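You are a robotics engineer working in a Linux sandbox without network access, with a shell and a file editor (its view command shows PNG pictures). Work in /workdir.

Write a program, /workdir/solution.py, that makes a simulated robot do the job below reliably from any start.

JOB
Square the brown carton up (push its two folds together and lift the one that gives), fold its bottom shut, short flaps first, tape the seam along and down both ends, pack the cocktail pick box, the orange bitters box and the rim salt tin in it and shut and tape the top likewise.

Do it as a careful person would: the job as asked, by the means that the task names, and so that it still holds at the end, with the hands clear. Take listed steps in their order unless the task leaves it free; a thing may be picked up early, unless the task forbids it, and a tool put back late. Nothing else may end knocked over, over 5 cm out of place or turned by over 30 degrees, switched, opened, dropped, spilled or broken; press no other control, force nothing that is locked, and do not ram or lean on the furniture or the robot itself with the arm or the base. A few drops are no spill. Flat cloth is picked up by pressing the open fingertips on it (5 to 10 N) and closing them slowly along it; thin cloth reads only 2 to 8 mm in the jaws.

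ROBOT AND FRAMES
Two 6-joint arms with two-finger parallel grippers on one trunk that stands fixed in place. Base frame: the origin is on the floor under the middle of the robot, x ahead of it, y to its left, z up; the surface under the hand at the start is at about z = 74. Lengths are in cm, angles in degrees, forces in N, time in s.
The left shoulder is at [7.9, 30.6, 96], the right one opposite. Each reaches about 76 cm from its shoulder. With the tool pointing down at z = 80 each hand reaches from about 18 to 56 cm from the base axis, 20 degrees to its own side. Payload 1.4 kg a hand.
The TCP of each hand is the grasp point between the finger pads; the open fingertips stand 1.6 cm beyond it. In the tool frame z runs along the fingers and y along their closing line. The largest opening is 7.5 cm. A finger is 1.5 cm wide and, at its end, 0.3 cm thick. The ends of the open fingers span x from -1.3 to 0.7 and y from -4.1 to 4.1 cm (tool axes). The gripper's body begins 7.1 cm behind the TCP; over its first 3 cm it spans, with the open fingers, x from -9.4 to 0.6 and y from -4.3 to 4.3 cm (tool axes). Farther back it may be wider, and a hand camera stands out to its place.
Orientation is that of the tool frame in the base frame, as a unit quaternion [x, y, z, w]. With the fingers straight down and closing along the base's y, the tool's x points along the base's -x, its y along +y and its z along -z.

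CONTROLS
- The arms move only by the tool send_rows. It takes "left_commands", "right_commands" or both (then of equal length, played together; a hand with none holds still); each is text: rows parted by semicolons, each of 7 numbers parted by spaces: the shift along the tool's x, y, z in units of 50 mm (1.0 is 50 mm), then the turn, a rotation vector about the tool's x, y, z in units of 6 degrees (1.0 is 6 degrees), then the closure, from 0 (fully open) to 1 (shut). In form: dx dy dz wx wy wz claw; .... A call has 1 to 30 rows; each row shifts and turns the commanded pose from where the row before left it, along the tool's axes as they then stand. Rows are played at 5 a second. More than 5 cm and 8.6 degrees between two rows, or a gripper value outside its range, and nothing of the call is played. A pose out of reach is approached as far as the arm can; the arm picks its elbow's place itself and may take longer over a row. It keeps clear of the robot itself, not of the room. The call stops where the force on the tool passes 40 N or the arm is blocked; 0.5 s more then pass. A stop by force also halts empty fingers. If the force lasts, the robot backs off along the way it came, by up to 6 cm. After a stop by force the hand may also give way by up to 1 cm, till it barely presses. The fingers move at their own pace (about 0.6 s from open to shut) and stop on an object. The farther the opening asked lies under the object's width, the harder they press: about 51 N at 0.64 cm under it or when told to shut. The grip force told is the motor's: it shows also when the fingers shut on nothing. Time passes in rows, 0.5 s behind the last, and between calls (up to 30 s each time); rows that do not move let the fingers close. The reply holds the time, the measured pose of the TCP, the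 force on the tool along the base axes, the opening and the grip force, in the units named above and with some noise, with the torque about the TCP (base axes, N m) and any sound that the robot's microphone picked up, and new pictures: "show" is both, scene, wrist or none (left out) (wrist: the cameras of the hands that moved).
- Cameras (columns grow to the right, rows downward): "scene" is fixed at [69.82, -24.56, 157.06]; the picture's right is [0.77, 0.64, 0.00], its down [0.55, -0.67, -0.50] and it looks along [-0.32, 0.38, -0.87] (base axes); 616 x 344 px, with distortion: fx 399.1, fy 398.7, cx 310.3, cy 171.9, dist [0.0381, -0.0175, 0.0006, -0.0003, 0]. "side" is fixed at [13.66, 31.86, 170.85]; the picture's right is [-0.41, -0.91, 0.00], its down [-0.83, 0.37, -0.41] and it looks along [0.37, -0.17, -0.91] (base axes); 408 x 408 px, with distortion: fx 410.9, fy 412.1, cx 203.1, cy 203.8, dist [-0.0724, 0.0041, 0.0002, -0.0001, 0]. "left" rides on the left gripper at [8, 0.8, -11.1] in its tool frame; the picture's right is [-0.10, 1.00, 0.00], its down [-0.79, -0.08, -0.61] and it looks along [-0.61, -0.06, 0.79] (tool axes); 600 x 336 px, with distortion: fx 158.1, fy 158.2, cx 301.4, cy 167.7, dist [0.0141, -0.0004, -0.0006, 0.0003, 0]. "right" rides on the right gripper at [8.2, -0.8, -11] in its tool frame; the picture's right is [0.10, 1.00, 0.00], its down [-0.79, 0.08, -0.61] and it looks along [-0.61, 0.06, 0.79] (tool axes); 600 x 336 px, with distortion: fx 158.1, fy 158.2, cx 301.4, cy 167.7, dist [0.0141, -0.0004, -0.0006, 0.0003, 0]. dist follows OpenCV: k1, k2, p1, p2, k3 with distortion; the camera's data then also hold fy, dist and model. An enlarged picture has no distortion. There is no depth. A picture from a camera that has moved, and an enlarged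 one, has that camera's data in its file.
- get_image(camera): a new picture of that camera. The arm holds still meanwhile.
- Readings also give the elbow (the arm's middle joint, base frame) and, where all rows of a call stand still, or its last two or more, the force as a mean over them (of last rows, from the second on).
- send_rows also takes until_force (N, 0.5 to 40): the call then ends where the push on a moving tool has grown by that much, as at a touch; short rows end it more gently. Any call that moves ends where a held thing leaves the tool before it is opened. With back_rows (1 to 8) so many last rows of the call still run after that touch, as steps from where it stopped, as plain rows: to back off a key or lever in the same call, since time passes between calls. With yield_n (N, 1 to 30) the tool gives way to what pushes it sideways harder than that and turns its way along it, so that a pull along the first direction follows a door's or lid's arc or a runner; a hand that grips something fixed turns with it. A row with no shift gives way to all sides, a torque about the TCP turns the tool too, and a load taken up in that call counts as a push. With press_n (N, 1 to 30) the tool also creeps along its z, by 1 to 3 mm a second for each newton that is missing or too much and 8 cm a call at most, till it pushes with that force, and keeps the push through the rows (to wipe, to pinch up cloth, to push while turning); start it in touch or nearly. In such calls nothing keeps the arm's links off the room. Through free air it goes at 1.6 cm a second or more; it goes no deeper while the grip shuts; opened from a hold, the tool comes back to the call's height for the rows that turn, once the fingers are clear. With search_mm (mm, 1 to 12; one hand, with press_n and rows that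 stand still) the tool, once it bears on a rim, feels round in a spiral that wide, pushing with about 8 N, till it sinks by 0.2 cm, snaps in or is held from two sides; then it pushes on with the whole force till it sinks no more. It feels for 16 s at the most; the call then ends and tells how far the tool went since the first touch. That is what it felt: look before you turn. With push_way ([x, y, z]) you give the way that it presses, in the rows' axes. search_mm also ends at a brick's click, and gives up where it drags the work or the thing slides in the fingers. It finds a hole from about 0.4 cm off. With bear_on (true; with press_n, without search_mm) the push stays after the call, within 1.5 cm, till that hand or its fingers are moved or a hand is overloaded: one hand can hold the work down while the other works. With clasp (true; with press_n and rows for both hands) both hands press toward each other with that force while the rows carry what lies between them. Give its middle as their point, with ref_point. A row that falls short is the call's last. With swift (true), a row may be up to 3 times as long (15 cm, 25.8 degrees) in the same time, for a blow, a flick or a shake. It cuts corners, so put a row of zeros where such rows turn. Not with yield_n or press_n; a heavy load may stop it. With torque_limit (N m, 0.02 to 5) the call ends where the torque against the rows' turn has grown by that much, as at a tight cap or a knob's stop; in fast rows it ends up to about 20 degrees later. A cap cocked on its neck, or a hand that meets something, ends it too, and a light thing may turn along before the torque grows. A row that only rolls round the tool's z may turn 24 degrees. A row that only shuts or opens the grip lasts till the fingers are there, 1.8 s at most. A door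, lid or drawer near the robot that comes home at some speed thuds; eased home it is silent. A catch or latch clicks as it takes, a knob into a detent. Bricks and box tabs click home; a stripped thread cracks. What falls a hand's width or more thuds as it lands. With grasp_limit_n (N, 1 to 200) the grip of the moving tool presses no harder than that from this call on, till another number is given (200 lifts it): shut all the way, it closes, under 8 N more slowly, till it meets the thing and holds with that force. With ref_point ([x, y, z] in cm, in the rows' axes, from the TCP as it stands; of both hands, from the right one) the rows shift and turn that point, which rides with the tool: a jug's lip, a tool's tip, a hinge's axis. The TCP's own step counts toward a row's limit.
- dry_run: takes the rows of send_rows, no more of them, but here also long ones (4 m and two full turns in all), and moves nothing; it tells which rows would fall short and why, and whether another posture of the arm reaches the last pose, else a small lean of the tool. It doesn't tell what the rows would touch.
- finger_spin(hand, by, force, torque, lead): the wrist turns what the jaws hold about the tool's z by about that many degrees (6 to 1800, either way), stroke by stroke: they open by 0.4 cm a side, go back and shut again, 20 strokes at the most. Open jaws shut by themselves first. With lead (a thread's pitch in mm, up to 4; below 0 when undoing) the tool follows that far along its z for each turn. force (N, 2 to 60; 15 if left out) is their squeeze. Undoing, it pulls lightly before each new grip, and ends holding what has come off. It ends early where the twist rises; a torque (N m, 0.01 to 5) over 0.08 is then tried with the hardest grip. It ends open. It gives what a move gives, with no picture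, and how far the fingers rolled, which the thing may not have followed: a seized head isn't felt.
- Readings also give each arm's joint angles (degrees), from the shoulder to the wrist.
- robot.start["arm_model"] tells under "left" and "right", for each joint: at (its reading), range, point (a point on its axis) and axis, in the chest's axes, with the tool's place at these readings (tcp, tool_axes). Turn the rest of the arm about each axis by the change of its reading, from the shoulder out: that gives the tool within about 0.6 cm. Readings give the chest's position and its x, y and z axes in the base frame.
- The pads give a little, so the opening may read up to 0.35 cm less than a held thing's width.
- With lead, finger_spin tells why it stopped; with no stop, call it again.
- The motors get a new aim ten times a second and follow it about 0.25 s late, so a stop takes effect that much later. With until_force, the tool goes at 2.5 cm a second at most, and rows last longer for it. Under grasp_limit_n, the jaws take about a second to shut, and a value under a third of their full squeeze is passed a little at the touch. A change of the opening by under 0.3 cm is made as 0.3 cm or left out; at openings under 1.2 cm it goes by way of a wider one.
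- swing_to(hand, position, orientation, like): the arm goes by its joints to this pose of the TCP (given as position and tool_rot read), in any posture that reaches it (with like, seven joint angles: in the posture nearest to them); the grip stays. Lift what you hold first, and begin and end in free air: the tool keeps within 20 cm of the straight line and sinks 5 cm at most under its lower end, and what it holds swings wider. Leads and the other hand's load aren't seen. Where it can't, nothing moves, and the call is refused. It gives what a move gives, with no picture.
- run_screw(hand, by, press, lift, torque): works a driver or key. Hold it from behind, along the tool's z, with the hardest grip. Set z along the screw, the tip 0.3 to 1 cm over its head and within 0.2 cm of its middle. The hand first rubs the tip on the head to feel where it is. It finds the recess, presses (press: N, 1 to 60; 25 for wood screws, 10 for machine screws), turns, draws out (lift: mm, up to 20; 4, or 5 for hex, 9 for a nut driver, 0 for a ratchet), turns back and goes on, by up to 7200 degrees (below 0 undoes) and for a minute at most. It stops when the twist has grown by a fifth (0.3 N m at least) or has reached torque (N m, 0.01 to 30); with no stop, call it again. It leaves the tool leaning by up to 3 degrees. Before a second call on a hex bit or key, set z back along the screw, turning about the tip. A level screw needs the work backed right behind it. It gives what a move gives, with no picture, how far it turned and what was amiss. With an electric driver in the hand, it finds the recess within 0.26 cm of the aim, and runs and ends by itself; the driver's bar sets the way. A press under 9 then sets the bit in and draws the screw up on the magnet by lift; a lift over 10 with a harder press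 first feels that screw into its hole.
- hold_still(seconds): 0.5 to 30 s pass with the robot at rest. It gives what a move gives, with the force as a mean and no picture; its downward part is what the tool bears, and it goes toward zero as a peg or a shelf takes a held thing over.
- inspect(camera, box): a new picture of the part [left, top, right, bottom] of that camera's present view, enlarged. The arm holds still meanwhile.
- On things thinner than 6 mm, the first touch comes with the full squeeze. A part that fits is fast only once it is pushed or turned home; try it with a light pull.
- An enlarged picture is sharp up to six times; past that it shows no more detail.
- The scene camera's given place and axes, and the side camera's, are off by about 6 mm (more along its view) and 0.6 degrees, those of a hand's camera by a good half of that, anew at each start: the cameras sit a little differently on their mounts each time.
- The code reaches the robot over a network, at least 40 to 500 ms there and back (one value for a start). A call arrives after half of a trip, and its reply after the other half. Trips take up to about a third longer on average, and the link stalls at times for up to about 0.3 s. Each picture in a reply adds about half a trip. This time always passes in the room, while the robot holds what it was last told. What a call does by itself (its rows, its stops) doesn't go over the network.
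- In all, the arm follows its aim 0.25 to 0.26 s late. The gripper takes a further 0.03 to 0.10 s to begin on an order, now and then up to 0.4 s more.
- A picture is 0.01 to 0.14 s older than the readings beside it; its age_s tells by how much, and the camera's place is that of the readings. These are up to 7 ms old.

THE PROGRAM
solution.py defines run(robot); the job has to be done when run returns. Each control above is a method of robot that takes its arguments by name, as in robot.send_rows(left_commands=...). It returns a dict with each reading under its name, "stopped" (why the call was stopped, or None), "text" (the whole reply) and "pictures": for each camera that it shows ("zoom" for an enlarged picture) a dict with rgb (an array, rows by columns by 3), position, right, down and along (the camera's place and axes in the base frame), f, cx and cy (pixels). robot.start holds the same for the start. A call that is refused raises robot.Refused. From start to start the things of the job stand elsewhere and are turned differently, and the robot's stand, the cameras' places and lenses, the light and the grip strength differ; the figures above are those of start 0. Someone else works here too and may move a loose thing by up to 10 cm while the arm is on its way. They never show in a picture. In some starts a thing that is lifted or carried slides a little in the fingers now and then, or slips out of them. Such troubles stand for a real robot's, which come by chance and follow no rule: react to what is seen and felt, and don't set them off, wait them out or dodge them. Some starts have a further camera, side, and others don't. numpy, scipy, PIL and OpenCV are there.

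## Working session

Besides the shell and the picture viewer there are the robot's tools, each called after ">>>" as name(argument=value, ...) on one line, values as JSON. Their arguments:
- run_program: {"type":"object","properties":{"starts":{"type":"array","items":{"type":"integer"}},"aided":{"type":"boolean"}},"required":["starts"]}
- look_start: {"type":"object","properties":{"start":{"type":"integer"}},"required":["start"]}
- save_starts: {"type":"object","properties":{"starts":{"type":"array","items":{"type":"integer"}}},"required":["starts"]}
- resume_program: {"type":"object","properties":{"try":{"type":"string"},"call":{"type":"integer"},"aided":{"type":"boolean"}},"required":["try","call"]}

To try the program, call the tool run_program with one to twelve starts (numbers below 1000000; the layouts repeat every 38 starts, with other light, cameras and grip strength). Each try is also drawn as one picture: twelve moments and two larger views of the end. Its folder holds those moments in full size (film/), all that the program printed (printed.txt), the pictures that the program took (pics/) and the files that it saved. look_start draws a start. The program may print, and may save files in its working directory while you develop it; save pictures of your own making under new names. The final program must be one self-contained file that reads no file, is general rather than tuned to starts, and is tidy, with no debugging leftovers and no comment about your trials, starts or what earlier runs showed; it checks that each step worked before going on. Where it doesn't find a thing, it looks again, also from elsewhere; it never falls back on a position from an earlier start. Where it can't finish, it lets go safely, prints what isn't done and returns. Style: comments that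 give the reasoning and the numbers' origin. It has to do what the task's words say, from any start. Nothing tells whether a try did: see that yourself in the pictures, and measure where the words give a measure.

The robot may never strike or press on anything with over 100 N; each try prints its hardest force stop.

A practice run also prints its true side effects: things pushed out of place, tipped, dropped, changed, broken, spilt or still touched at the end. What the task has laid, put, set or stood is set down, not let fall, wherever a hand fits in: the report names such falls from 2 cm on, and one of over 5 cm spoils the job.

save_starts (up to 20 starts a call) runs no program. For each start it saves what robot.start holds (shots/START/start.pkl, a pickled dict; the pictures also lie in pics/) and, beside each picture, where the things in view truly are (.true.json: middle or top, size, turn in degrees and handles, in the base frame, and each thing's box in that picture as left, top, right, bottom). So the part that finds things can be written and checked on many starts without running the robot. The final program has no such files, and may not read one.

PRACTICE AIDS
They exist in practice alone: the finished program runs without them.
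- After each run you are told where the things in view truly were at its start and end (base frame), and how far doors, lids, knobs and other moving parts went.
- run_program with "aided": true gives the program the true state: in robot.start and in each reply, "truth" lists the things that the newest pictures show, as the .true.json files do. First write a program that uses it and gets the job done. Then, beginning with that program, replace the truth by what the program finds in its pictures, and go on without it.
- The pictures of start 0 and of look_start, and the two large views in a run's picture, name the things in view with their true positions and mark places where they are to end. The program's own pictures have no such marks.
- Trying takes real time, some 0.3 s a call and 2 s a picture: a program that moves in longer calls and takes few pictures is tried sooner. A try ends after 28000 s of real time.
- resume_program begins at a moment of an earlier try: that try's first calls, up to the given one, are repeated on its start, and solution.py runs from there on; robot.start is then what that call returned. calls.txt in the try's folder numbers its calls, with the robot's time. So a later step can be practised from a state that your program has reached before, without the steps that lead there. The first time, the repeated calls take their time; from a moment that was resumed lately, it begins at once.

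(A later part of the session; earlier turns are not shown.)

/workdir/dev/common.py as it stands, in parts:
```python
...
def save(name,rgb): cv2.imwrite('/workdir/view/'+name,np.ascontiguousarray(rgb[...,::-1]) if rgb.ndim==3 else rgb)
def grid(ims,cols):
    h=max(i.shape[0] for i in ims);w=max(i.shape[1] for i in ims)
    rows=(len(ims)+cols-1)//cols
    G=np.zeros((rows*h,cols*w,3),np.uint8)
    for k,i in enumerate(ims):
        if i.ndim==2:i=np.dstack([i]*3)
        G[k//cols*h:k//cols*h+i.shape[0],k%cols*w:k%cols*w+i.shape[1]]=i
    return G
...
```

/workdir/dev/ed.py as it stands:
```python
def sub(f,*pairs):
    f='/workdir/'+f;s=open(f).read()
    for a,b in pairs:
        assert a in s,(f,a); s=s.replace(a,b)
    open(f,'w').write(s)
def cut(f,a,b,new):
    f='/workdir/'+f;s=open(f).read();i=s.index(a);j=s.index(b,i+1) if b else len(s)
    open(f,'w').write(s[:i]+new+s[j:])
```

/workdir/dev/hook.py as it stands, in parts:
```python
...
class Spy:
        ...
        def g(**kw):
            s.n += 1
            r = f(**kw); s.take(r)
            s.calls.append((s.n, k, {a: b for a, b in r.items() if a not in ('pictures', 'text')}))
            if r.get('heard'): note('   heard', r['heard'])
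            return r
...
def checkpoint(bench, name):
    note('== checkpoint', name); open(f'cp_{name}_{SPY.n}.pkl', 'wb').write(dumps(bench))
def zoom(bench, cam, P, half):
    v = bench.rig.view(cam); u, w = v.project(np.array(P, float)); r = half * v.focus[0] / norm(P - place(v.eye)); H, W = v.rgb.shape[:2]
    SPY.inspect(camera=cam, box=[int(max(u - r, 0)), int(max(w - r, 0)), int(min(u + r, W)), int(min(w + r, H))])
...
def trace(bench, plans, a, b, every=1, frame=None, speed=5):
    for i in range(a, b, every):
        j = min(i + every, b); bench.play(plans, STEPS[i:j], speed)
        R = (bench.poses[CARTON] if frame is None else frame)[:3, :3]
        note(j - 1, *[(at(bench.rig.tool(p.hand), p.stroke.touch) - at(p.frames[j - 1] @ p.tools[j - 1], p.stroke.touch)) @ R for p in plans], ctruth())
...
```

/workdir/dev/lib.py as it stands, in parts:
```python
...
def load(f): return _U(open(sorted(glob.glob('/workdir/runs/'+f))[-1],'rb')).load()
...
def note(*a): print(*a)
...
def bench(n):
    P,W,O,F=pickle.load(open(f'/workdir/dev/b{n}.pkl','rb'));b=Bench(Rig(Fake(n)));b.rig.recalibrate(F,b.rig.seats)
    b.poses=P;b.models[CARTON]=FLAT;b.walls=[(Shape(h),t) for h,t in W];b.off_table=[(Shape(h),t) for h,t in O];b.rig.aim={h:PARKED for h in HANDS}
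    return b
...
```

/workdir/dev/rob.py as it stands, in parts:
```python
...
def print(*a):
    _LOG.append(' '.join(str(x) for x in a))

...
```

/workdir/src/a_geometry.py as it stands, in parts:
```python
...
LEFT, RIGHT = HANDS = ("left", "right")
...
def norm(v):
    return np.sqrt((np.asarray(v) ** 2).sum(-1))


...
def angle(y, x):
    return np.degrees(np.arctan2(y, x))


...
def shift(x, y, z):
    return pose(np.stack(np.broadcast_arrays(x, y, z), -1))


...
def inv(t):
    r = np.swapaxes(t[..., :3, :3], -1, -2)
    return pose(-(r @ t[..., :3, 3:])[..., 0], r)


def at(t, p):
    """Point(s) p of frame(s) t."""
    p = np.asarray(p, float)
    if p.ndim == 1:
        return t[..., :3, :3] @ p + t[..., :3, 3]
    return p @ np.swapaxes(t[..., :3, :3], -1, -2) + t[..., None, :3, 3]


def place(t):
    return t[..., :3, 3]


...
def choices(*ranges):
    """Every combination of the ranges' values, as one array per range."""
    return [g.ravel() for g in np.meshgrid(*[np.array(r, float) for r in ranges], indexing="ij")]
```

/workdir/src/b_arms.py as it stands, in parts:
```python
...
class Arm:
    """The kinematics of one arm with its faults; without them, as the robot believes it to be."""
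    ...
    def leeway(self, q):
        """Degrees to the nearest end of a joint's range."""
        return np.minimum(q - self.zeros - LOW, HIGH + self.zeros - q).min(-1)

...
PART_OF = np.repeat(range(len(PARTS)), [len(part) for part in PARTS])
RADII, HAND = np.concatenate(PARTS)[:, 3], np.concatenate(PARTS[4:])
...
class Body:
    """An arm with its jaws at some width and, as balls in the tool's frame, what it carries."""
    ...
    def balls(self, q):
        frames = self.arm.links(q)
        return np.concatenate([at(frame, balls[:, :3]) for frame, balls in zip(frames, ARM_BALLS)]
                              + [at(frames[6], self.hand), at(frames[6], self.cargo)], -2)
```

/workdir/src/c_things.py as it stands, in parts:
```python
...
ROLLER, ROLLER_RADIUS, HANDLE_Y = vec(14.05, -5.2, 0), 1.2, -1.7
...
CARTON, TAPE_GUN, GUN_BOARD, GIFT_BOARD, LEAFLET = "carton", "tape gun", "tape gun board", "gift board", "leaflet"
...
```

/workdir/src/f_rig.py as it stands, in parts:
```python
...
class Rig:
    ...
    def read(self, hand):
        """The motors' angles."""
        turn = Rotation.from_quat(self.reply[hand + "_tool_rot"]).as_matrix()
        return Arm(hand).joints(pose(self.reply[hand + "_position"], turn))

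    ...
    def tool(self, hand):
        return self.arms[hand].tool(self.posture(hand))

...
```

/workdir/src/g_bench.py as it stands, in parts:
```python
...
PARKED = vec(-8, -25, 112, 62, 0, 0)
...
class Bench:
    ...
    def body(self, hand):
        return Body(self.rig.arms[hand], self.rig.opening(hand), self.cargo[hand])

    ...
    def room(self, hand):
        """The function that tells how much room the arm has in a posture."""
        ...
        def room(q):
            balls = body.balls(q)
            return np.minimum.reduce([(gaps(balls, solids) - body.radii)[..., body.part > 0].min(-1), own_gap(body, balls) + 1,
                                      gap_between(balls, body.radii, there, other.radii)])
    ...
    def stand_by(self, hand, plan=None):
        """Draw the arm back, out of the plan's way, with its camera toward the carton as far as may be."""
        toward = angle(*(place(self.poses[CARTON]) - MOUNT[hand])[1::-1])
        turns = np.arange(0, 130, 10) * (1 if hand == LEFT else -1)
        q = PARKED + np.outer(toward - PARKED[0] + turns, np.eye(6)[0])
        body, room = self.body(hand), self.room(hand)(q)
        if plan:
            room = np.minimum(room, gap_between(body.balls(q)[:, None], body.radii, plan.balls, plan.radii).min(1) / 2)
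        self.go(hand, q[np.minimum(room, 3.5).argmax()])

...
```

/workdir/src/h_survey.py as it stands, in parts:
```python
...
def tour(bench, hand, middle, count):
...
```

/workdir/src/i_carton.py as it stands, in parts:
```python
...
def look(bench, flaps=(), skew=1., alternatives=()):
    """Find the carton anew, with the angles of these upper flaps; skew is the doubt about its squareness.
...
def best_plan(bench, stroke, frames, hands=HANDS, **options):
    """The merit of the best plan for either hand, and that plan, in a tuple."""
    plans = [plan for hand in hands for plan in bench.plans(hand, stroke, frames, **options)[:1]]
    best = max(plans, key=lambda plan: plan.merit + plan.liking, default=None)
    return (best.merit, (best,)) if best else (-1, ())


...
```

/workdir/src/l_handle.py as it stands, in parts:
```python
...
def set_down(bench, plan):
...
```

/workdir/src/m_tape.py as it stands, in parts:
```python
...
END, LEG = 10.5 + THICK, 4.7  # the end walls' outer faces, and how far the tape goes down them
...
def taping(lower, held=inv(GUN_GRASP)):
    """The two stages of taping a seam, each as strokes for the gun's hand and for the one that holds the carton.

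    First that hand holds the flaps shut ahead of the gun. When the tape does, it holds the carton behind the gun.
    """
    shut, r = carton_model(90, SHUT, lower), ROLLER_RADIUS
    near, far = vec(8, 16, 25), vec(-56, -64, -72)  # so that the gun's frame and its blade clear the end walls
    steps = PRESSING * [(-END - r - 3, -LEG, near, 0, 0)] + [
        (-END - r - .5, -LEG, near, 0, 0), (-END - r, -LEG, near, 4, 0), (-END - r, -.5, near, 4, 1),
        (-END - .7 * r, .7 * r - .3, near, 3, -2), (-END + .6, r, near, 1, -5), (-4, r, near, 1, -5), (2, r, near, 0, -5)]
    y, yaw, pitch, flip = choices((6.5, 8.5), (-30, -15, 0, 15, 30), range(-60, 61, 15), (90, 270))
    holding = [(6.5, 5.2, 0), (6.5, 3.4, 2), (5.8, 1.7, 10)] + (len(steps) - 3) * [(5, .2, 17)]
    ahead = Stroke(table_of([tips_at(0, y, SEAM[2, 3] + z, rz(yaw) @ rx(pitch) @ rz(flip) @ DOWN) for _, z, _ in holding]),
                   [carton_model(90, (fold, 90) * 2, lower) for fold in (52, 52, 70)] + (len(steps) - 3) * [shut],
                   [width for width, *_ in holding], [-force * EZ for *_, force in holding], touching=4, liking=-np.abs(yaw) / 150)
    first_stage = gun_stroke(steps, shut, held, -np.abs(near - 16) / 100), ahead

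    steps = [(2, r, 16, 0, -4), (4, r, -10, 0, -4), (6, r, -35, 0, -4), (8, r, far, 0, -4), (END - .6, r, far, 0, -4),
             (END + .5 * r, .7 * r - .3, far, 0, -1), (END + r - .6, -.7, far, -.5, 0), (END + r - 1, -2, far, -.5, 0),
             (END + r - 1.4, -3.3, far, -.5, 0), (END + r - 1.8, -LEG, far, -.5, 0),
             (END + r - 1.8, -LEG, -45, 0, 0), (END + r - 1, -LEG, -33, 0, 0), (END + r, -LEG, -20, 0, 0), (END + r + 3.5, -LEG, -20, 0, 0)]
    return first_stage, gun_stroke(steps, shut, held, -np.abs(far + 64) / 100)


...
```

View /workdir/runs/048_start0/film.png

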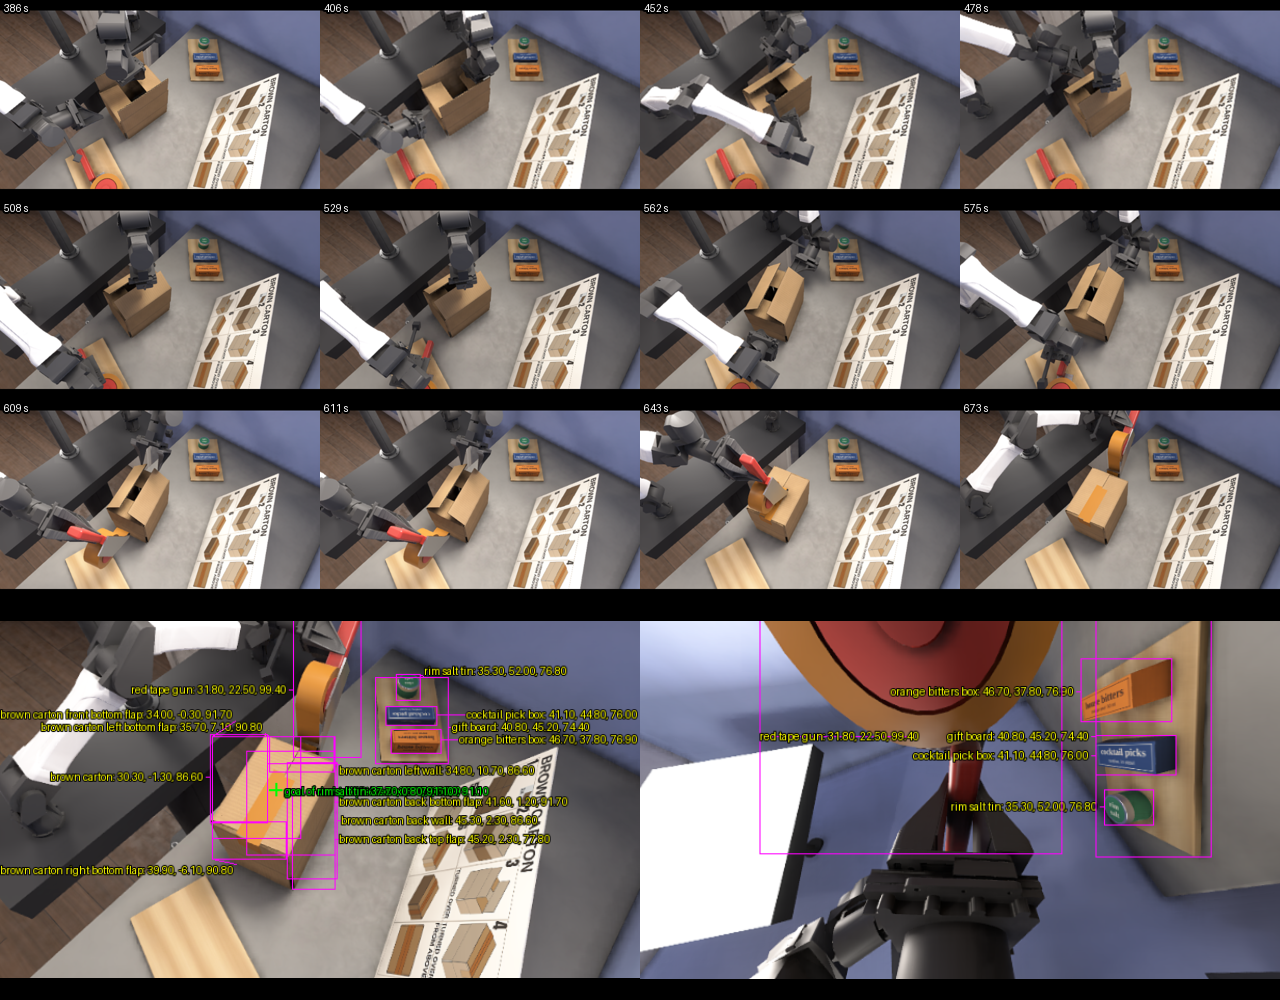

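```bash
cd /workdir/dev && ./C 048 222 234; ./C 048 250 270
```

```text
222 [30.7 12.3 86.5] 0.0 [0 0 0] [ 40.9 -25.2  81.2] 4.76 [0 0 0] C 29.2 -2.0 86.6 -69.0 90 87 98 - 52 52 0 0 1 - 
223 [30.7 12.3 86.5] 0.0 [0 0 0] [ 41.  -25.3  76.4] 4.76 [0 0 1] C 29.2 -2.0 86.6 -69.0 90 87 98 - 52 52 0 0 1 - 
224 [30.7 12.3 86.5] 0.0 [1 0 0] [ 41.  -25.4  76.4] 2.17 [-2  0  1] C 29.2 -2.0 86.6 -69.0 90 87 98 - 52 52 0 0 1 - 
225 [30.7 12.3 86.5] 0.0 [0 0 0] [ 41.1 -25.4  81.2] 2.17 [ 0  0 -5] C 29.2 -2.0 86.6 -69.0 90 87 98 - 52 52 0 0 1 - 
226 [32.4  8.3 97.3] 0.0 [-3  0  0] [ 41.1 -25.4  81.2] 2.17 [ 0  0 -5] C 29.2 -2.0 86.6 -69.0 90 87 98 98 52 52 0 0 - - 
227 [32.4  8.3 97.2] 0.0 [0 0 0] [ 41.1 -25.4  81.2] 2.17 [ 0  0 -6] C 29.2 -2.0 86.6 -69.0 90 87 98 98 52 52 0 0 - - 
228 [32.4  8.3 97.2] 0.0 [0 0 0] [ 46.8 -22.1 104.2] 2.17 [ 1  0 -3] C 29.2 -2.0 86.6 -69.0 90 87 98 98 52 52 0 - 1 1 
229 [32.4  8.3 97.2] 0.0 [0 1 0] [ 45.9 -21.4 106.3] 2.17 [ 2  0 -3] C 29.2 -2.0 86.6 -69.0 90 87 98 98 52 52 0 - 1 1 
230 [32.4  8.3 97.2] 6.51 [ 0 -1  0] [ 45.9 -21.4 106.3] 2.17 [ 2  0 -3] C 30.2 -0.4 86.6 -75.0 90 87 98 98 52 52 0 - 1 1 
251 [34.5  7.9 91.5] 5.0 [ 0  0 22] [ 44.1 -21.7 106.7] 2.17 [ 1  0 -1] C 30.1 -0.4 86.6 -75.0 90 87 98 98 90 90 0 - 1 1 
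252 [34.5  7.9 91.5] 5.0 [ 0  0 21] [ 43.2 -18.5 107. ] 2.17 [ 2 -5 -3] C 30.2 -0.4 86.6 -75.0 90 87 98 98 90 90 0 - 1 1 
253 [34.5  7.9 91.5] 5.0 [ 0  0 22] [ 42.6 -17.3 111.4] 2.17 [ 0  0 -4] C 30.2 -0.4 86.6 -75.0 90 87 98 98 90 90 0 - 1 1 
254 [34.5  7.9 91.5] 5.0 [ 0  0 22] [ 41.  -11.  111.8] 2.17 [1 0 1] C 30.2 -0.4 86.6 -75.0 90 87 98 98 90 90 0 - 1 1 
255 [34.5  7.9 91.5] 5.0 [ 0  0 22] [ 39.6  -5.5 111.9] 2.17 [ 0 -1  0] C 30.2 -0.4 86.6 -75.0 90 87 98 98 90 90 0 - 1 1 
256 [35.   7.9 95.8] 5.0 [0 0 0] [ 39.6  -5.5 111.9] 2.17 [ 0 -2  0] C 30.2 -0.4 86.6 -75.0 90 87 98 98 90 90 0 - 1 1 
257 [ 25.3  44.8 103. ] 5.0 [ 0  0 -2] [ 39.6  -5.5 111.9] 2.17 [-1 -2  1] C 30.2 -0.4 86.6 -75.0 90 87 98 98 90 90 - 0 - 1 
262 [ 25.3  44.8 103. ] 5.0 [ 0  0 -1] [ 36.6   5.5 113.6] 2.17 [ 0 -3 -4] C 30.2 -0.4 86.6 -75.0 90 87 98 98 90 90 0 - 1 - 
263 [ 25.3  44.8 103. ] 5.0 [ 0  0 -1] [ 33.   20.3 110. ] 2.17 [-1 -3 -3] C 30.2 -0.4 86.6 -75.0 90 87 98 98 90 90 0 - 1 - 
264 [ 25.3  44.8 103. ] 5.0 [ 0  0 -1] [ 31.1  26.1 105.6] 2.17 [-1 -6 -1] C 30.2 -0.4 86.6 -75.0 90 87 98 98 90 90 0 - 1 1 
265 [ 25.3  44.8 103. ] 5.0 [0 0 0] [ 30.5  28.4 105.4] 2.17 [ 0 -5 -4] C 30.2 -0.4 86.6 -75.0 90 87 98 98 90 90 0 - 1 1 
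266 [ 25.3  44.8 103. ] 5.0 [ 0 -1 -1] [ 30.2  29.3 105.1] 2.17 [ 0 -4 -3] C 30.2 -0.4 86.6 -75.0 90 87 98 98 90 90 0 - 1 1 
267 [ 25.3  44.8 103. ] 5.0 [ 0  0 -2] [ 30.2  29.1 104. ] 2.17 [ 0 -4 -3] C 30.2 -0.4 86.6 -75.0 90 87 98 98 90 90 0 - 1 1 
268 [ 25.3  44.8 103. ] 5.0 [ 0  0 -1] [ 30.3  28.9 102.2] 2.17 [ 0  5 -4] C 30.2 -0.9 86.6 -74.0 90 87 98 98 90 90 0 - 1 1 
269 [ 25.3  44.8 103. ] 5.0 [ 0 -1 -1] [ 30.4  28.4 100.9] 2.17 [ 0  5 -4] C 30.3 -1.3 86.6 -74.0 90 87 98 98 90 90 0 - 1 1 
270 [ 25.3  44.8 103. ] 5.0 [ 0  0 -1] [ 30.4  28.3 100.7] 2.17 [ 0  5 -5] C 30.3 -1.3 86.6 -74.0 90 87 98 98 90 90 0 - 1 1 
```

```bash
cd /workdir/dev && cat > /tmp/a.py <<'E'
import sys;sys.path.insert(0,'/workdir/dev')
from lib import *
calls,_=pickle.load(open('/workdir/runs/048_start0/calls.pkl','rb'));b=load('048*/end.pkl')
K=b.poses[CARTON];S=shift(.75,.3,-.1)@K@SEAM
held=b.held[RIGHT][1]
for n,k,r in calls:
    if 'left_position' not in r or n<250: continue
    b.rig.reply=r;T={t['name']:t for t in r.get('truth',[])};g=T.get('red tape gun')
    G=inv(K@SEAM)@b.rig.tool(RIGHT)@held
    print(n,'roller',at(G,ROLLER),'c',place(G),'true c',g and at(inv(S),g['centre']),'psi %.0f'%angle(G[0,0],-G[2,0]),g and {k:v for k,v in g.items() if k in('axis','tilt','yaw')},r.get('heard'),r['right_wrist_torque'])
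print(g)
E
python3 /tmp/a.py; for r in 031 032; do cut -c1-170 ../runs/${r}*/log.txt | head -40; done
```

```text
251 roller [-15.1    0.    -4.48] c [-23.99  -0.01   7.58] true c [-24.14   0.01   8.17] psi 16 {'yaw': 99.0, 'tilt': 92} None [-0.04, 0.05, -0.01]
252 roller [-11.45  -0.1   -4.04] c [-20.55  -0.07   7.87] true c [-21.26  -0.05   8.37] psi 17 {'yaw': 97.0, 'tilt': 92} rip [-0.8, -0.12, -0.01]
253 roller [-9.18  1.14  0.92] c [-18.86   0.38  12.33] true c [-19.38   0.38  12.87] psi 20 {'yaw': 106.0, 'tilt': 91} rip [0.04, 0.06, -0.01]
254 roller [-3.93  0.8   0.59] c [-12.8    0.36  12.65] true c [-13.3    0.28  13.47] psi 16 {'yaw': 104.0, 'tilt': 90} rip, rip [0.33, 0.14, -0.03]
255 roller [1.36 0.44 0.51] c [-7.29  0.25 12.74] true c [-7.84  0.14 13.67] psi 15 {'yaw': 101.0, 'tilt': 91} rip, rip [0.31, 0.16, 0.06]
256 roller [1.37 0.44 0.51] c [-7.28  0.25 12.74] true c [-7.84  0.14 13.67] psi 15 {'yaw': 101.0, 'tilt': 91} None [0.31, 0.18, 0.06]
257 roller [1.37 0.44 0.51] c [-7.28  0.25 12.74] true c [-7.84  0.14 13.67] psi 15 {'yaw': 101.0, 'tilt': 91} None [0.3, 0.17, 0.03]
262 roller [3.28 0.67 0.43] c [ 0.93  0.23 15.22] true c [ 0.84  0.06 16.07] psi -11 {'yaw': -74.0, 'tilt': 90} rip [0.15, 0.1, 0.06]
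263 roller [ 7.36 -0.24  0.36] c [13.17 -0.33 14.17] true c [13.74 -0.54 14.87] psi -43 {'yaw': -72.0, 'tilt': 91} None [0.17, 0.1, 0.0]
264 roller [ 8.66 -0.04  0.41] c [18.37 -0.   11.82] true c [19.1  -0.23 12.37] psi -61 {'yaw': -72.0, 'tilt': 91} None [-0.08, 0.02, 0.03]
265 roller [11.63 -0.17 -0.62] c [20.81 -0.07 11.22] true c [21.48 -0.26 11.67] psi -58 {'yaw': -72.0, 'tilt': 91} snap [0.33, 0.07, 0.04]
266 roller [11.75  0.    0.21] c [21.67  0.04 11.44] true c [22.43 -0.2  11.87] psi -62 {'yaw': -73.0, 'tilt': 91} None [0.39, 0.12, 0.07]
267 roller [11.11  0.21 -0.28] c [21.46  0.12 10.55] true c [22.23 -0.15 10.97] psi -64 {'yaw': -73.0, 'tilt': 91} None [0.36, 0.11, 0.03]
268 roller [10.79  0.26 -1.98] c [21.19  0.13  8.8 ] true c [22.04 -0.1   9.07] psi -64 {'yaw': -73.0, 'tilt': 90} None [0.33, 0.11, 0.0]
269 roller [10.25  0.28 -3.22] c [20.67  0.14  7.55] true c [21.68  0.1   7.87] psi -64 {'yaw': -73.0, 'tilt': 90} None [0.37, 0.1, 0.0]
270 roller [10.22  0.34 -3.46] c [20.63  0.19  7.31] true c [21.59  0.13  7.57] psi -64 {'yaw': -73.0, 'tilt': 90} None [0.32, 0.11, 0.04]
{'name': 'red tape gun', 'centre': [31.8, 22.5, 99.4], 'size': [30.7, 12.5, 5.8], 'yaw': -73.0, 'tilt': 90, 'foot_top_z': [87.3, 111.6], 'handles': [[29.1, 31.3, 101.8]]}
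191 (9.5, 1.5, -35, 0, -4) |r d 0.1 0.5 -0.1 r3 F 0 3 2 w2.2 |C 27.2 1.4 86.6 y -67.0 t 90 W 88.8 b 90 92 90 90 t 0 - 1 -
     roller read [ 9.42 -0.39  1.71]
192 (11.5, 1.3, -35, 0, -2) |r d 0.0 0.7 -0.7 r2 F -0 -4 -6 w2.2 |C 27.2 1.4 86.6 y -67.0 t 90 W 88.8 b 90 92 90 90 t 0 - 1 -
     roller read [12.33 -0.44  1.03]
193 (14, 0.5, -35) |r d -0.1 0.8 -0.8 r3 F 0 -5 -4 w2.2 |C 27.2 1.4 86.6 y -67.0 t 90 W 88.8 b 90 92 90 90 t 0 - 1 0
     roller read [14.81 -0.45  0.45]
196 (14, -4.5, -35) |r d -0.1 0.6 -0.7 r3 F -1 -0 -3 w2.2 |C 27.2 1.4 86.6 y -67.0 t 90 W 88.8 b 90 92 90 90 t 0 - 1 0
     roller read [14.54 -0.32 -4.32]
199 (12.5, -4.5, -40) |r d -0.1 0.5 -0.7 r2 F -0 -0 -2 w2.2 |C 27.2 1.4 86.6 y -67.0 t 90 W 88.8 b 90 92 90 90 t 0 - 1 0
     roller read [12.9  -0.43 -4.34]
202 (11.5, -4.5, -45) |r d -0.3 0.7 -0.9 r3 F 1 -5 -4 w2.2 |C 27.2 1.4 86.6 y -67.0 t 90 W 88.8 b 90 92 90 90 t 0 - 1 0
     roller read [12.09 -0.45 -4.52]
207 (10.5, -4.5, -48) |r d -0.2 0.6 -0.6 r3 F 0 1 -4 w2.2 |C 27.3 1.2 86.6 y -67.0 t 90 W 88.8 b 90 92 90 90 t 0 - 1 0
     roller read [11.21 -0.43 -4.44]
209 (9.5, -4.5, -48) |r d -0.4 0.7 -1.1 r2 F -0 5 -5 w2.2 |C 27.6 0.2 86.6 y -66.0 t 90 W 88.8 b 90 92 90 90 t 0 - 1 0
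     roller read [10.19 -0.27 -4.81]
211 (9.5, -4.5, -35) |r d -0.2 0.7 -0.9 r2 F -0 4 -4 w2.2 |C 27.8 -0.1 86.6 y -66.0 t 90 W 88.8 b 90 92 90 90 t 0 - 1 0
     roller read [10.06 -0.38 -4.45]
  ! 213 {'heard': 'snap'}
213 (9.5, -4.5, -20) |r d 0.0 0.7 -0.9 r2 F 1 4 -4 w2.2 |C 28.2 -0.8 86.6 y -65.0 t 90 W 88.8 b 90 92 90 90 t 0 - 1 -
     roller read [10.13 -0.48 -4.34]
215 (9.5, -4.5, -5) |r d 0.2 0.9 -0.8 r3 F 0 3 -2 w2.2 |C 28.6 -1.7 86.6 y -65.0 t 90 W 88.8 b 90 92 90 90 t 0 - 1 -
     roller read [10.59 -0.58 -3.91]
217 (15, 2, -25) |r d -0.2 0.8 -0.8 r3 F -0 -3 -5 w2.2 |C 28.6 -1.7 86.6 y -65.0 t 90 W 88.8 b 90 92 90 90 t 0 - 1 0
     roller read [15.74 -0.21  2.13]
```

```bash
cd /workdir/dev && for r in 027 028 029 030 033 034; do echo == $r; grep -v "roller read" ../runs/${r}*/log.txt | sed -e 's/w2.2.*//' -e "s/{'heard'://" | cut -c1-90 | paste -sd' ' | cut -c1-1500; done; cat e15.py | head -40
```

```text
== 027
156 (-13, -4.5, 15) |r d -0.3 -0.2 -2.2 r5 F 1 0 -3    ! 158  'rip'} 158 (-12, -4.5, 15, 3) |r d 0.5 -1.4 -2.2 r7 F 2 -4 -5    ! 160  'rip'} 160 (-12, -2, 15, 3) |r d 0.4 -1.4 -2.3 r7 F 2 -3 -6  161 (-12, 0, 15, 3) |r d 0.0 -0.4 -1.9 r4 F 1 0 -4  163 (-11, 1.4, 15, 1, -1) |r d -0.1 -0.2 -2.1 r4 F 1 -1 -5    ! 164  'rip'} 164 (-8, 1.3, 15, 0, -4) |r d -0.1 -0.1 -0.4 r2 F -2 -1 -2  166 (-6, 4, 15, 0, 0) |r d -0.1 -0.3 -2.1 r5 F 2 1 -4 
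== 028
168 (-5, 1.3, 10, 0, -4) |r d -0.1 -0.0 -0.2 r1 F -0 -1 -2  169  |l d 0.1 -0.2 0.1 r1 F -1 1 -1 w6.0 |r d -0.1 -0.0 -0.2 r1 F -1 -2 -3    ! 170  'rip'} 170  |l d -0.0 -0.3 0.1 r1 F -4 -0 -1 w6.0 |r d -0.1 -0.0 -0.2 r1 F -1 -1 -2    ! 172  'rip'} 172 (0, 1.3, -10, 0, -4) |r d -0.1 -0.2 0.0 r1 F -2 -3 -3    ! 174  'rip, rip, rip'} 174 (5, 1.3, -30, 0, -4) |r d 0.2 -0.2 0.3 r1 F 0 -0 -0    ! 175 {'right hand out of reach': 'row 12 (row 12: the arm would meet the other arm; sho 175 (9.5, 1.3, -55, 0, -4) |r d 0.6 -1.4 -0.1 r6 F 1 -4 1 
== 029
  ! 179 {'left hand out of reach': 'row 1 (row 1: the arm would meet the other arm; short    ! 180 {'right hand out of reach': 'row 1 (row 1: the arm would meet the other arm; short 180 (9.5, 1.5, -55, 0, -4) |r d 0.4 -1.1 -0.2 r5 F 0 -3 1    ! 183 {'right hand out of reach': 'row 1 (row 1: the arm would meet the other arm; short 183 (11.5, 1.3, -55, 0, -2) |r d 0.3 -1.1 -0.2 r6 F -0 -3 1    ! 184 {'right hand out of reach': 'row 1 (row 1: the arm would meet the other arm; short 184 (13.5, 0.5, -55) |r d 0.3 -1.1 -0.1 r5 F -1 -4 1    ! 187 {'right hand out of reach': 'row 1 (row 1: the arm would meet the other arm; short 187 (13.5, -4.5, -55) |r d 0.4 -1.1 -0.1 r5 F 0 -3 1    ! 190 {'right hand out of reach': 'row 1 (row 1: the arm would meet the other arm; short 190 (12.5, -4.5, -55) |r d 0.3 -0.9 -0.1 r6 F -0 -3 2    ! 193 {'right hand out of reach': 'row 1 (row 1: the arm would meet the other arm; short 193 (11.5, -4.5, -55) |r d 0.4 -1.2 0.0 r6 F 0 -4 2 
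== 030
  ! 176 {'stopped': 'stopped in row 6 (left hand): the arm was blocked (forearm on somethi   ! 177  'rip, rip'} 177 (5, 1.5, -30, 0, -4) |r d -0.1 -0.4 0.1 r1 F -0 -3 -2    ! 178  'rip, rip'} 178 (9.5, 1.5, -55, 0, -4) |r d -0.1 -0.5 0.3 r3 F 0 1 3  zoom refused -1176 is not a number from 0 to 600   ! 180 {'right hand out of reach': 'row 2 (row 2: the arm would meet the other arm; short 180 (11.5, 1.3, -55, 0, -2) |r d 0.5 -1.7 -0.2 r7 F -1 -6 0    ! 181 {'right hand out of reach': 'row 1 (row 1: the arm would meet the other arm; short 181 (13.5, 0.5, -55) |r d 0.3 -1.2 -0.4 r6 F -1 -4 -0  zoom refused -1175 is not a number from 0 to 600   ! 183 {'right hand out of reach': 'row 1 (row 1: the arm would meet the other arm; short 183 (13.5, -4.5, -55) |r d 0.4 -1.4 -0.6 r7 F -0 -5 -1  zoom refused -1175 is not a number from 0 to 600   ! 185 {'right hand out of reach': 'row 1 (row 1: the arm would meet the other arm; short 185 (12.5, -4.5, -55) |r d 0.4 -1.3 -0.1 r6 F -0 -4 0  zoom refused -1175 is not a number from 0 to 600   ! 187 {'right hand out of reach': 'row 1 (row 1: the arm would meet the other arm; short 187 (11.5, -4.5, -55) |r d -0.1 0.3 -0.1 r4 F 0 2 1  zoom refused -1176 is not a number from 0 to 600
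== 033
  ! 191  'rip, rip, snap'} 191 (10.3, 1.3, 15, 0, -4) |r d 0.5 0.9 -0.9 r4 F 1 3 -3  192 (20, 1.3, 20) |r d 0.1 0.5 -1.5 r6 F -0 -3 -5  195 (20, 1.3, 45) |r d 0.2 0.7 -2.0 r7 F -0 1 -3  196 (20, 1.3, 65) |r d 0.4 0.8 0.8 r3 F -1 0 3  199 (24, 8, 50) |r d 0.3 1.0 -2.2 r7 F 0 -1 -5 
== 034
191 (9.5, 4, -30) |r d -0.0 0.8 -0.9 r2 F 0 4 -4    ! 192  'snap'} 192 (18, 6, 10) |r d 0.3 0.8 -1.6 r5 F -0 -2 -6  195 (18, 7, 45) |r d 0.5 0.7 -2.7 r8 F 0 2 -4  196 (18, 8, 65) |r d 0.7 0.6 -2.6 r9 F 0 0 -3  199 (18, 10, 85) |r d 0.8 1.0 -2.7 r9 F -0 0 -2    ! margin right [ 55.14  22.19 153.59 -91.35 -32.14 102.76] 200 (18, 12, 100) |r d 0.7 1.0 -2.2 r8 F -1 -1 -2    ! margin right [ 55.6   19.6  153.18 -88.34 -32.59 100.88] 203 (24, 14, 50) |r d 0.4 0.9 -2.1 r7 F -1 -2 -5 
def main(g):
    S = shift(34.4, 4.25, 91.9) @ turn(EZ, 113)
    H = down((-6.5, -1.7, 0), 180, 0)
    R = lambda s, z, psi, fs=0, fz=0: weigh(S @ gunat(s, z, psi) @ H, H, S[:3, :3] @ vec(fs, 0, fz))
    def step(*a, pic=0, **k):
        g.move(right=R(*a), speed=4, spin=15, wait=1); g.tell(str(a), ['right'], c=1)
        print('     roller read', at(inv(S) @ g.read('right') @ inv(H), (14.1, -5, 0)))
        if pic: g.zoom('side', at(S, (14, 0, 2)), 11); g.zoom('scene', at(S, (14, 0, 2)), 11)
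    step(9.5, 4, -30)
    step(18, 6, 10, pic=1)
    step(18, 7, 45)
    step(18, 8, 65, pic=1)
    step(18, 10, 85)
    step(18, 12, 100, pic=1)
    step(24, 14, 50, pic=1)
```

```bash
cd /workdir/dev && cat > /tmp/a.py <<'E'
import sys;sys.path.insert(0,'/workdir/dev')
from lib import *
for run in ('043','046','047','048'):
  calls,_=pickle.load(open(f'/workdir/runs/{run}_start0/calls.pkl','rb'));b=load(run+'*/end.pkl');R=[]
  for n,k,r in calls:
    if 'left_position' not in r: continue
    b.rig.reply=r
    B=[Body(Arm(h),r[h+'_width']).balls(b.rig.read(h)) for h in HANDS]
    D=norm(B[0][:,None]-B[1])-RADII[:,None]-RADII;i,j=np.unravel_index(D.argmin(),D.shape)
    R.append((round(D.min(),1),n,int(PART_OF[i]),int(i),int(PART_OF[j]),int(j)))
  print(run,[tuple(map(float,x)) for x in sorted(R)[:4]],R[-1])
print(B[0][i],B[1][j],[k for k in r if 'reach' in k], r.get('right hand out of reach'))
print(np.c_[np.arange(len(RADII)),PART_OF,B[0],B[1],RADII][:30])
E
python3 /tmp/a.py
```

```text
043 [(12.9, 71.0, 7.0, 41.0, 6.0, 31.0), (12.9, 72.0, 7.0, 41.0, 6.0, 31.0), (19.5, 87.0, 7.0, 41.0, 6.0, 31.0), (19.6, 70.0, 7.0, 46.0, 6.0, 31.0)] (np.float64(24.9), 88, 7, 41, 6, 31)
046 [(4.7, 172.0, 5.0, 30.0, 7.0, 49.0), (4.7, 173.0, 5.0, 30.0, 7.0, 49.0), (6.1, 171.0, 5.0, 30.0, 7.0, 50.0), (6.7, 156.0, 6.0, 40.0, 5.0, 30.0)] (np.float64(9.5), 174, 5, 30, 5, 18)
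047 [(7.3, 149.0, 5.0, 30.0, 7.0, 50.0), (8.1, 133.0, 1.0, 7.0, 3.0, 15.0), (8.2, 150.0, 7.0, 50.0, 6.0, 38.0), (8.4, 151.0, 7.0, 50.0, 6.0, 38.0)] (np.float64(18.9), 162, 7, 50, 1, 7)
048 [(-0.1, 270.0, 1.0, 2.0, 4.0, 16.0), (-0.0, 268.0, 1.0, 3.0, 4.0, 16.0), (-0.0, 269.0, 1.0, 2.0, 4.0, 16.0), (0.4, 267.0, 1.0, 3.0, 4.0, 16.0)] (np.float64(-0.1), 270, 1, 2, 4, 16)
[  5.51  29.63 101.4 ] [ 11.04  26.83 104.35] ['right hand out of reach, approached as far as the arm can'] None
[[  0.     0.     6.    30.    89.     6.   -30.    89.     3.8 ]
 [  1.     0.     6.8   30.6   95.     6.09 -29.    95.     4.8 ]
 [  2.     1.     5.51  29.63 101.4    6.64 -22.8   98.95   3.4 ]
 [  3.     1.     4.2   28.64 104.77   6.92 -19.55 100.79   3.4 ]
 [  4.     1.     2.9   27.65 108.15   7.21 -16.29 102.63   3.4 ]
 [  5.     1.     1.59  26.67 111.52   7.5  -13.04 104.47   3.4 ]
 [  6.     1.     0.29  25.68 114.9    7.78  -9.78 106.31   3.4 ]
 [  7.     1.    -1.59  24.26 119.76   8.2   -5.1  108.96   4.8 ]
 [  8.     2.     0.58  25.9  124.44   8.61  -0.46 111.71   4.6 ]
 [  9.     2.     4.48  28.85 126.25   9.06   4.68 110.89   3.3 ]
 [ 10.     2.     7.66  31.26 126.5    9.38   8.26 109.15   3.3 ]
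 [ 11.     2.    10.85  33.67 126.75   9.69  11.85 107.41   3.3 ]
 [ 12.     2.    14.03  36.08 127.    10.01  15.44 105.67   3.3 ]
 [ 13.     2.    17.61  38.79 127.28  10.37  19.48 103.71   4.5 ]
 [ 14.     3.    21.5   41.73 126.45  10.64  22.65 107.5    3.6 ]
 [ 15.     3.    25.45  44.72 125.18  10.96  26.24 111.12   3.7 ]
 [ 16.     4.    21.04  41.38 121.22  11.04  26.83 104.35   3.6 ]
 [ 17.     4.    22.87  42.8  117.96  14.88  27.95 104.48   3.6 ]
 [ 18.     5.    28.77  43.34 116.35  18.52  29.98 108.98   1.9 ]
 [ 19.     5.    27.16  45.75 116.5   18.1   31.69 106.67   1.9 ]
 [ 20.     5.    25.55  48.16 116.64  17.67  33.4  104.37   1.9 ]
 [ 21.     5.    26.4   41.89 114.39  19.33  27.41 106.91   1.9 ]
 [ 22.     5.    24.8   44.29 114.54  18.91  29.12 104.61   1.9 ]
 [ 23.     5.    23.19  46.7  114.68  18.49  30.83 102.31   1.9 ]
 [ 24.     5.    24.04  40.43 112.43  20.15  24.83 104.85   1.9 ]
 [ 25.     5.    22.43  42.84 112.57  19.73  26.54 102.54   1.9 ]
 [ 26.     5.    20.82  45.24 112.72  19.31  28.25 100.24   1.9 ]
 [ 27.     5.    19.28  40.66 113.66  17.35  23.78 100.93   1.  ]
 [ 28.     5.    17.89  39.81 112.51  17.83  22.27  99.71   1.  ]
 [ 29.     5.    16.5   38.95 111.35  18.31  20.76  98.5    1.  ]]
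```

```bash
cd /workdir/dev && cat > /tmp/e.py <<'E'
import sys;sys.path.insert(0,'/workdir/dev')
from ed import *
sub('src/m_tape.py',("[(2, r, 16, 0, -4), (4, r, -10, 0, -4), (6, r, -35, 0, -4), (8, r, far, 0, -4), (END - .6, r, far, 0, -4),\n             (END + .5 * r, .7 * r - .3, far, 0, -1),",
 "[(2, r, 16, 0, -7), (4, r, -10, 0, -7), (6, r, -35, 0, -6), (8, r, far, 0, -5), (END - 1, r, far, 0, -5),\n             (END + .3 * r, .8 * r, far, 0, -3),"))
cut('src/g_bench.py',"        turns = np.arange(0, 130, 10)","        body, room = self.body(hand), self.room(hand)(q)",'''        lean, turn = choices((0, 25, 45), np.arange(0, 130, 10) * (1 if hand == LEFT else -1))
        q = PARKED + np.outer(toward - PARKED[0] + turn, (1, 0, 0, 0, 0, 0)) + np.outer(lean, (0, 1, -.5, 0, 0, 0))
        q = q[self.rig.arms[hand].leeway(q) > 5]
''')
E
python3 /tmp/e.py; cat > w2.py <<'E'
def main(bench):
    rig=bench.rig;lower=bench.folds['lower']
    bench.held[RIGHT]=TAPE_GUN,shift(-.85,0,-.3)@bench.held[RIGHT][1]
    S=taping(lower,bench.held[RIGHT][1]);F=bench.poses[CARTON]
    m,plans=best_plan(bench,S[1],F,[RIGHT]);note(m);bench.stand_by(LEFT,plans[0]);note(rig.aim[LEFT])
    trace(bench,plans,0,len(plans[0].tools),1,F,3)
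    look(bench);checkpoint(bench,'B')
    set_down(bench,bench.rest);bench.stand_by(RIGHT);look(bench);checkpoint(bench,'taped')
    for c in rig.seats: zoom(bench,c,place(bench.poses[CARTON]),17)
    for v in tour(bench,LEFT,at(bench.poses[CARTON],(0,20,0)),3): pass
E
./B w2.py 048 A
```

```text
/workdir/runs/048_start0/cp_A_261.pkl
```

>>> resume_program(try="048_start0", call=261, aided=true)

```text
start 0: the program ran to its end; ended at 751 s after 45 calls; force stops 0; side effects: none; picture: runs/049_start0/film.png
truly, at the start (base frame, cm): brown carton middle [41.3, 12.3, 74.2], turned -105.0 degrees; cocktail pick box middle [41.1, 44.8, 76.0], turned -141.0 degrees; brown carton inside top [37.0, 13.5, 81.8], turned -105.0 degrees; orange bitters box middle [46.7, 37.8, 76.9], turned -141.0 degrees; rim salt tin middle [35.3, 52.0, 76.8], turned -141.0 degrees; brown carton back bottom flap middle [28.8, 0.1, 75.1], turned to 0.0 degrees (shut 90.0, open 0.0); brown carton back wall middle [37.4, -2.2, 75.1], turned to 178.0 degrees (shut 90.0, open 0.0); gift board middle [40.8, 45.2, 74.4], turned -141.0 degrees; brown carton front bottom flap middle [32.7, 14.6, 74.2], turned to 0.0 degrees (shut 90.0, open 0.0); brown carton back top flap middle [46.0, -4.5, 75.1], turned to 0.0 degrees (shut 90.0, open 0.0); brown carton left bottom flap middle [33.9, 17.4, 74.8], turned to 0.0 degrees (shut 90.0, open 0.0); brown carton left wall middle [42.1, 15.2, 74.8], turned to 2.0 degrees (shut 90.0, open 0.0); brown carton front top flap middle [49.9, 10.0, 74.2], turned to 0.0 degrees (shut 90.0, open 0.0); brown carton left top flap middle [50.3, 13.0, 74.8], turned to 0.0 degrees (shut 90.0, open 0.0); red tape gun middle [45.7, -29.5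, 77.8], turned -17.0 degrees; tape gun board middle [46.1, -29.9, 74.4], turned -107.0 degrees
truly, at the end (base frame, cm): brown carton middle [30.5, -2.5, 86.6], turned -74.0 degrees; cocktail pick box middle [41.1, 44.8, 76.0], turned -141.0 degrees; brown carton inside top [37.9, -0.3, 91.1], turned -74.0 degrees; orange bitters box middle [46.7, 37.8, 76.9], turned -141.0 degrees; rim salt tin middle [35.3, 52.0, 76.8], turned -141.0 degrees; brown carton front bottom flap middle [34.2, -1.4, 91.7], turned to 90.5 degrees (shut 90.0, open 0.0); brown carton right bottom flap middle [40.0, -7.2, 90.8], turned to 97.6 degrees (shut 90.0, open 0.0); brown carton right wall middle [41.0, -10.9, 86.6], turned to 87.4 degrees (shut 90.0, open 0.0); brown carton back bottom flap middle [41.7, 0.1, 91.7], turned to 90.4 degrees (shut 90.0, open 0.0); brown carton left wall middle [35.0, 9.6, 86.6], turned to 87.4 degrees (shut 90.0, open 0.0); brown carton left bottom flap middle [35.9, 5.9, 90.8], turned to 97.8 degrees (shut 90.0, open 0.0); brown carton front top flap middle [30.6, -2.5, 77.8], turned to 0.8 degrees (shut 90.0, open 0.0); brown carton right top flap middle [41.0, -10.9, 78.2], turned to 0.0 degrees (shut 90.0, open 0.0); brown carton back wall middle [45.4, 1.2, 86.6], turned to 92.6 degrees (shut 90.0, open 0.0); brown carton left top flap middle [35.0, 9.6, 78.2], turned to -0.0 degrees (shut 90.0, open 0.0); brown carton back top flap middle [45.3, 1.2, 77.8], turned to 1.0 degrees (shut 90.0, open 0.0)
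truly, parts that move: brown carton back bottom flap turns from 90 (shut) to 0 (open) degrees: 0 at the start, 0 to 90.5 on the way, 90.4 at the end; brown carton back wall turns from 90 (shut) to 0 (open) degrees: 178 at the start, 92.6 to 178 on the way, 92.6 at the end; brown carton front bottom flap turns from 90 (shut) to 0 (open) degrees: 0 at the start, 0 to 90.5 on the way, 90.5 at the end; brown carton back top flap turns from 90 (shut) to 0 (open) degrees: 0 at the start, 0 to 1.5 on the way, 1 at the end; brown carton left bottom flap turns from 90 (shut) to 0 (open) degrees: 0 at the start, 0 to 97.9 on the way, 97.8 at the end; brown carton left wall turns from 90 (shut) to 0 (open) degrees: 2 at the start, 2 to 87.4 on the way, 87.4 at the end; brown carton front top flap turns from 90 (shut) to 0 (open) degrees: 0 at the start, 0 to 1 on the way, 0.8 at the end; brown carton left top flap turns from 90 (shut) to 0 (open) degrees: 0 at the start, 0 to 0 on the way, -0 at the end
```

```bash
cd /workdir/dev && ./L | cut -c1-75
```

```text
/workdir/runs/049_start0
261 1.00
262 [ 37.2 -25.  112.   62.    0.    0. ]
263 0 [-0.2 -0.3 -0.1] |C 30.0 -0.3 86.6 y -75.0 t 90 W 87 b 98 98 90 90 t 
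264    heard rip
265 1 [-0.2 -0.3 -0.2] |C 30.0 -0.3 86.6 y -75.0 t 90 W 87 b 98 98 90 90 t 
266    heard rip
267 2 [-0.2 -0.3 -0.3] |C 30.1 -0.3 86.6 y -75.0 t 90 W 87 b 98 98 90 90 t 
268    heard rip, rip
269 3 [ 0.1  0.4 -0.4] |C 30.1 -0.3 86.6 y -75.0 t 90 W 87 b 98 98 90 90 t 
270    heard rip
270 4 [ 0.1  0.3 -0.4] |C 30.1 -0.3 86.6 y -75.0 t 90 W 87 b 98 98 90 90 t 
271 5 [ 0.1  1.1 -1.4] |C 30.1 -0.4 86.6 y -75.0 t 90 W 87 b 98 98 90 90 t 
272 6 [ 0.  -0.2  0.4] |C 30.2 -0.9 86.6 y -75.0 t 90 W 87 b 98 98 90 90 t 
273 7 [-0.1 -0.2  0.1] |C 30.3 -1.5 86.6 y -74.0 t 90 W 87 b 98 98 90 90 t 
274 8 [-0.2 -0.2 -0. ] |C 30.4 -2.0 86.6 y -74.0 t 90 W 87 b 98 98 90 90 t 
275 9 [-0.2 -0.1  0.3] |C 30.4 -2.2 86.6 y -74.0 t 90 W 87 b 98 98 90 90 t 
276 10 [-0.  -0.1  0.1] |C 30.5 -2.5 86.6 y -74.0 t 90 W 87 b 98 98 90 90 t
277 11 [-0.1 -0.   0.1] |C 30.5 -2.5 86.6 y -74.0 t 90 W 87 b 98 98 90 90 t
278 12 [-0.   0.1  0.2] |C 30.5 -2.5 86.6 y -74.0 t 90 W 87 b 98 98 90 90 t
279 13 [0.1 0.3 0.5] |C 30.5 -2.5 86.6 y -74.0 t 90 W 87 b 98 98 90 90 t 0 
283 look 0.79 1 [ 0.3 -2. ] 87.38 [] err [-0.8 -0.3  0.1] 0.9 |C 30.5 -2.5 
283 == checkpoint B
284    heard snap
294 look 0.84 1 [ 0. -0.] 87.34 [] err [-0.8 -0.3  0.1] 0.9 |C 30.5 -2.5 86
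294 == checkpoint taped
```

```bash
cd /workdir/dev && ls ../runs/049_start0/pics | grep png | tail -8; cat pics.py | head -20; python3 - <<'E'
from common import *
import cv2
f=sorted(glob.glob('/workdir/runs/049_start0/pics/*.png'))
f=[x for x in f if 'zoom' in x]+f[-3:]
save(grid([cv2.resize(cv2.imread(x)[...,::-1],(500,330)) for x in f],3))
E
```

```text
344_right.png
345_scene.png
346_zoom.png
347_side.png
348_zoom.png
350_left.png
353_left.png
355_left.png
"""pics.py run pattern [cols] [from] [to] [scale]: contact sheet of a run's pictures"""
import sys,os
from common import *
run=sys.argv[1]
if run=='last': run=sorted(os.listdir('/workdir/runs'))[-1]
fs=sorted(f for p in sys.argv[2].split(',') for f in glob.glob(f'/workdir/runs/{run}/pics/*{p}*.png') if not os.path.basename(f).startswith('000'))
a=sys.argv[3:]+[None]*4
cols=int(a[0] or 3); fs=fs[int(a[1] or 0):int(a[2] or 999)]; sc=float(a[3] or 1)
ims=[]
for f in fs:
    im=cv2.imread(f)[...,::-1].copy()
    if sc!=1: im=cv2.resize(im,None,fx=sc,fy=sc,interpolation=cv2.INTER_AREA)
    cv2.putText(im,os.path.basename(f)[:-4],(3,15),0,0.5,(255,255,0),1);ims.append(im)
save('p.png',grid(ims,cols));print(len(fs))Traceback (most recent call last):
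  File "<stdin>", line 5, in <module>
TypeError: save() missing 1 required positional argument: 'rgb'
```

View /workdir/view/p.png

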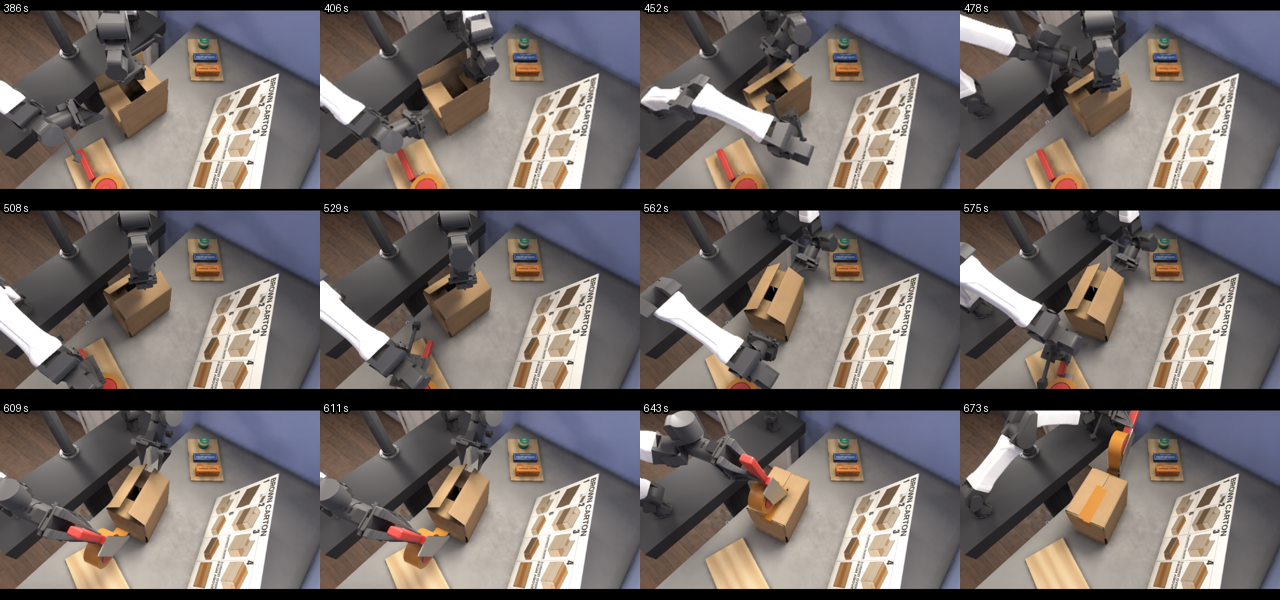

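```bash
cd /workdir/dev && python3 pics.py last zoom,350_,353_,355_ 3 0 9 0.7
```

```text
5
```

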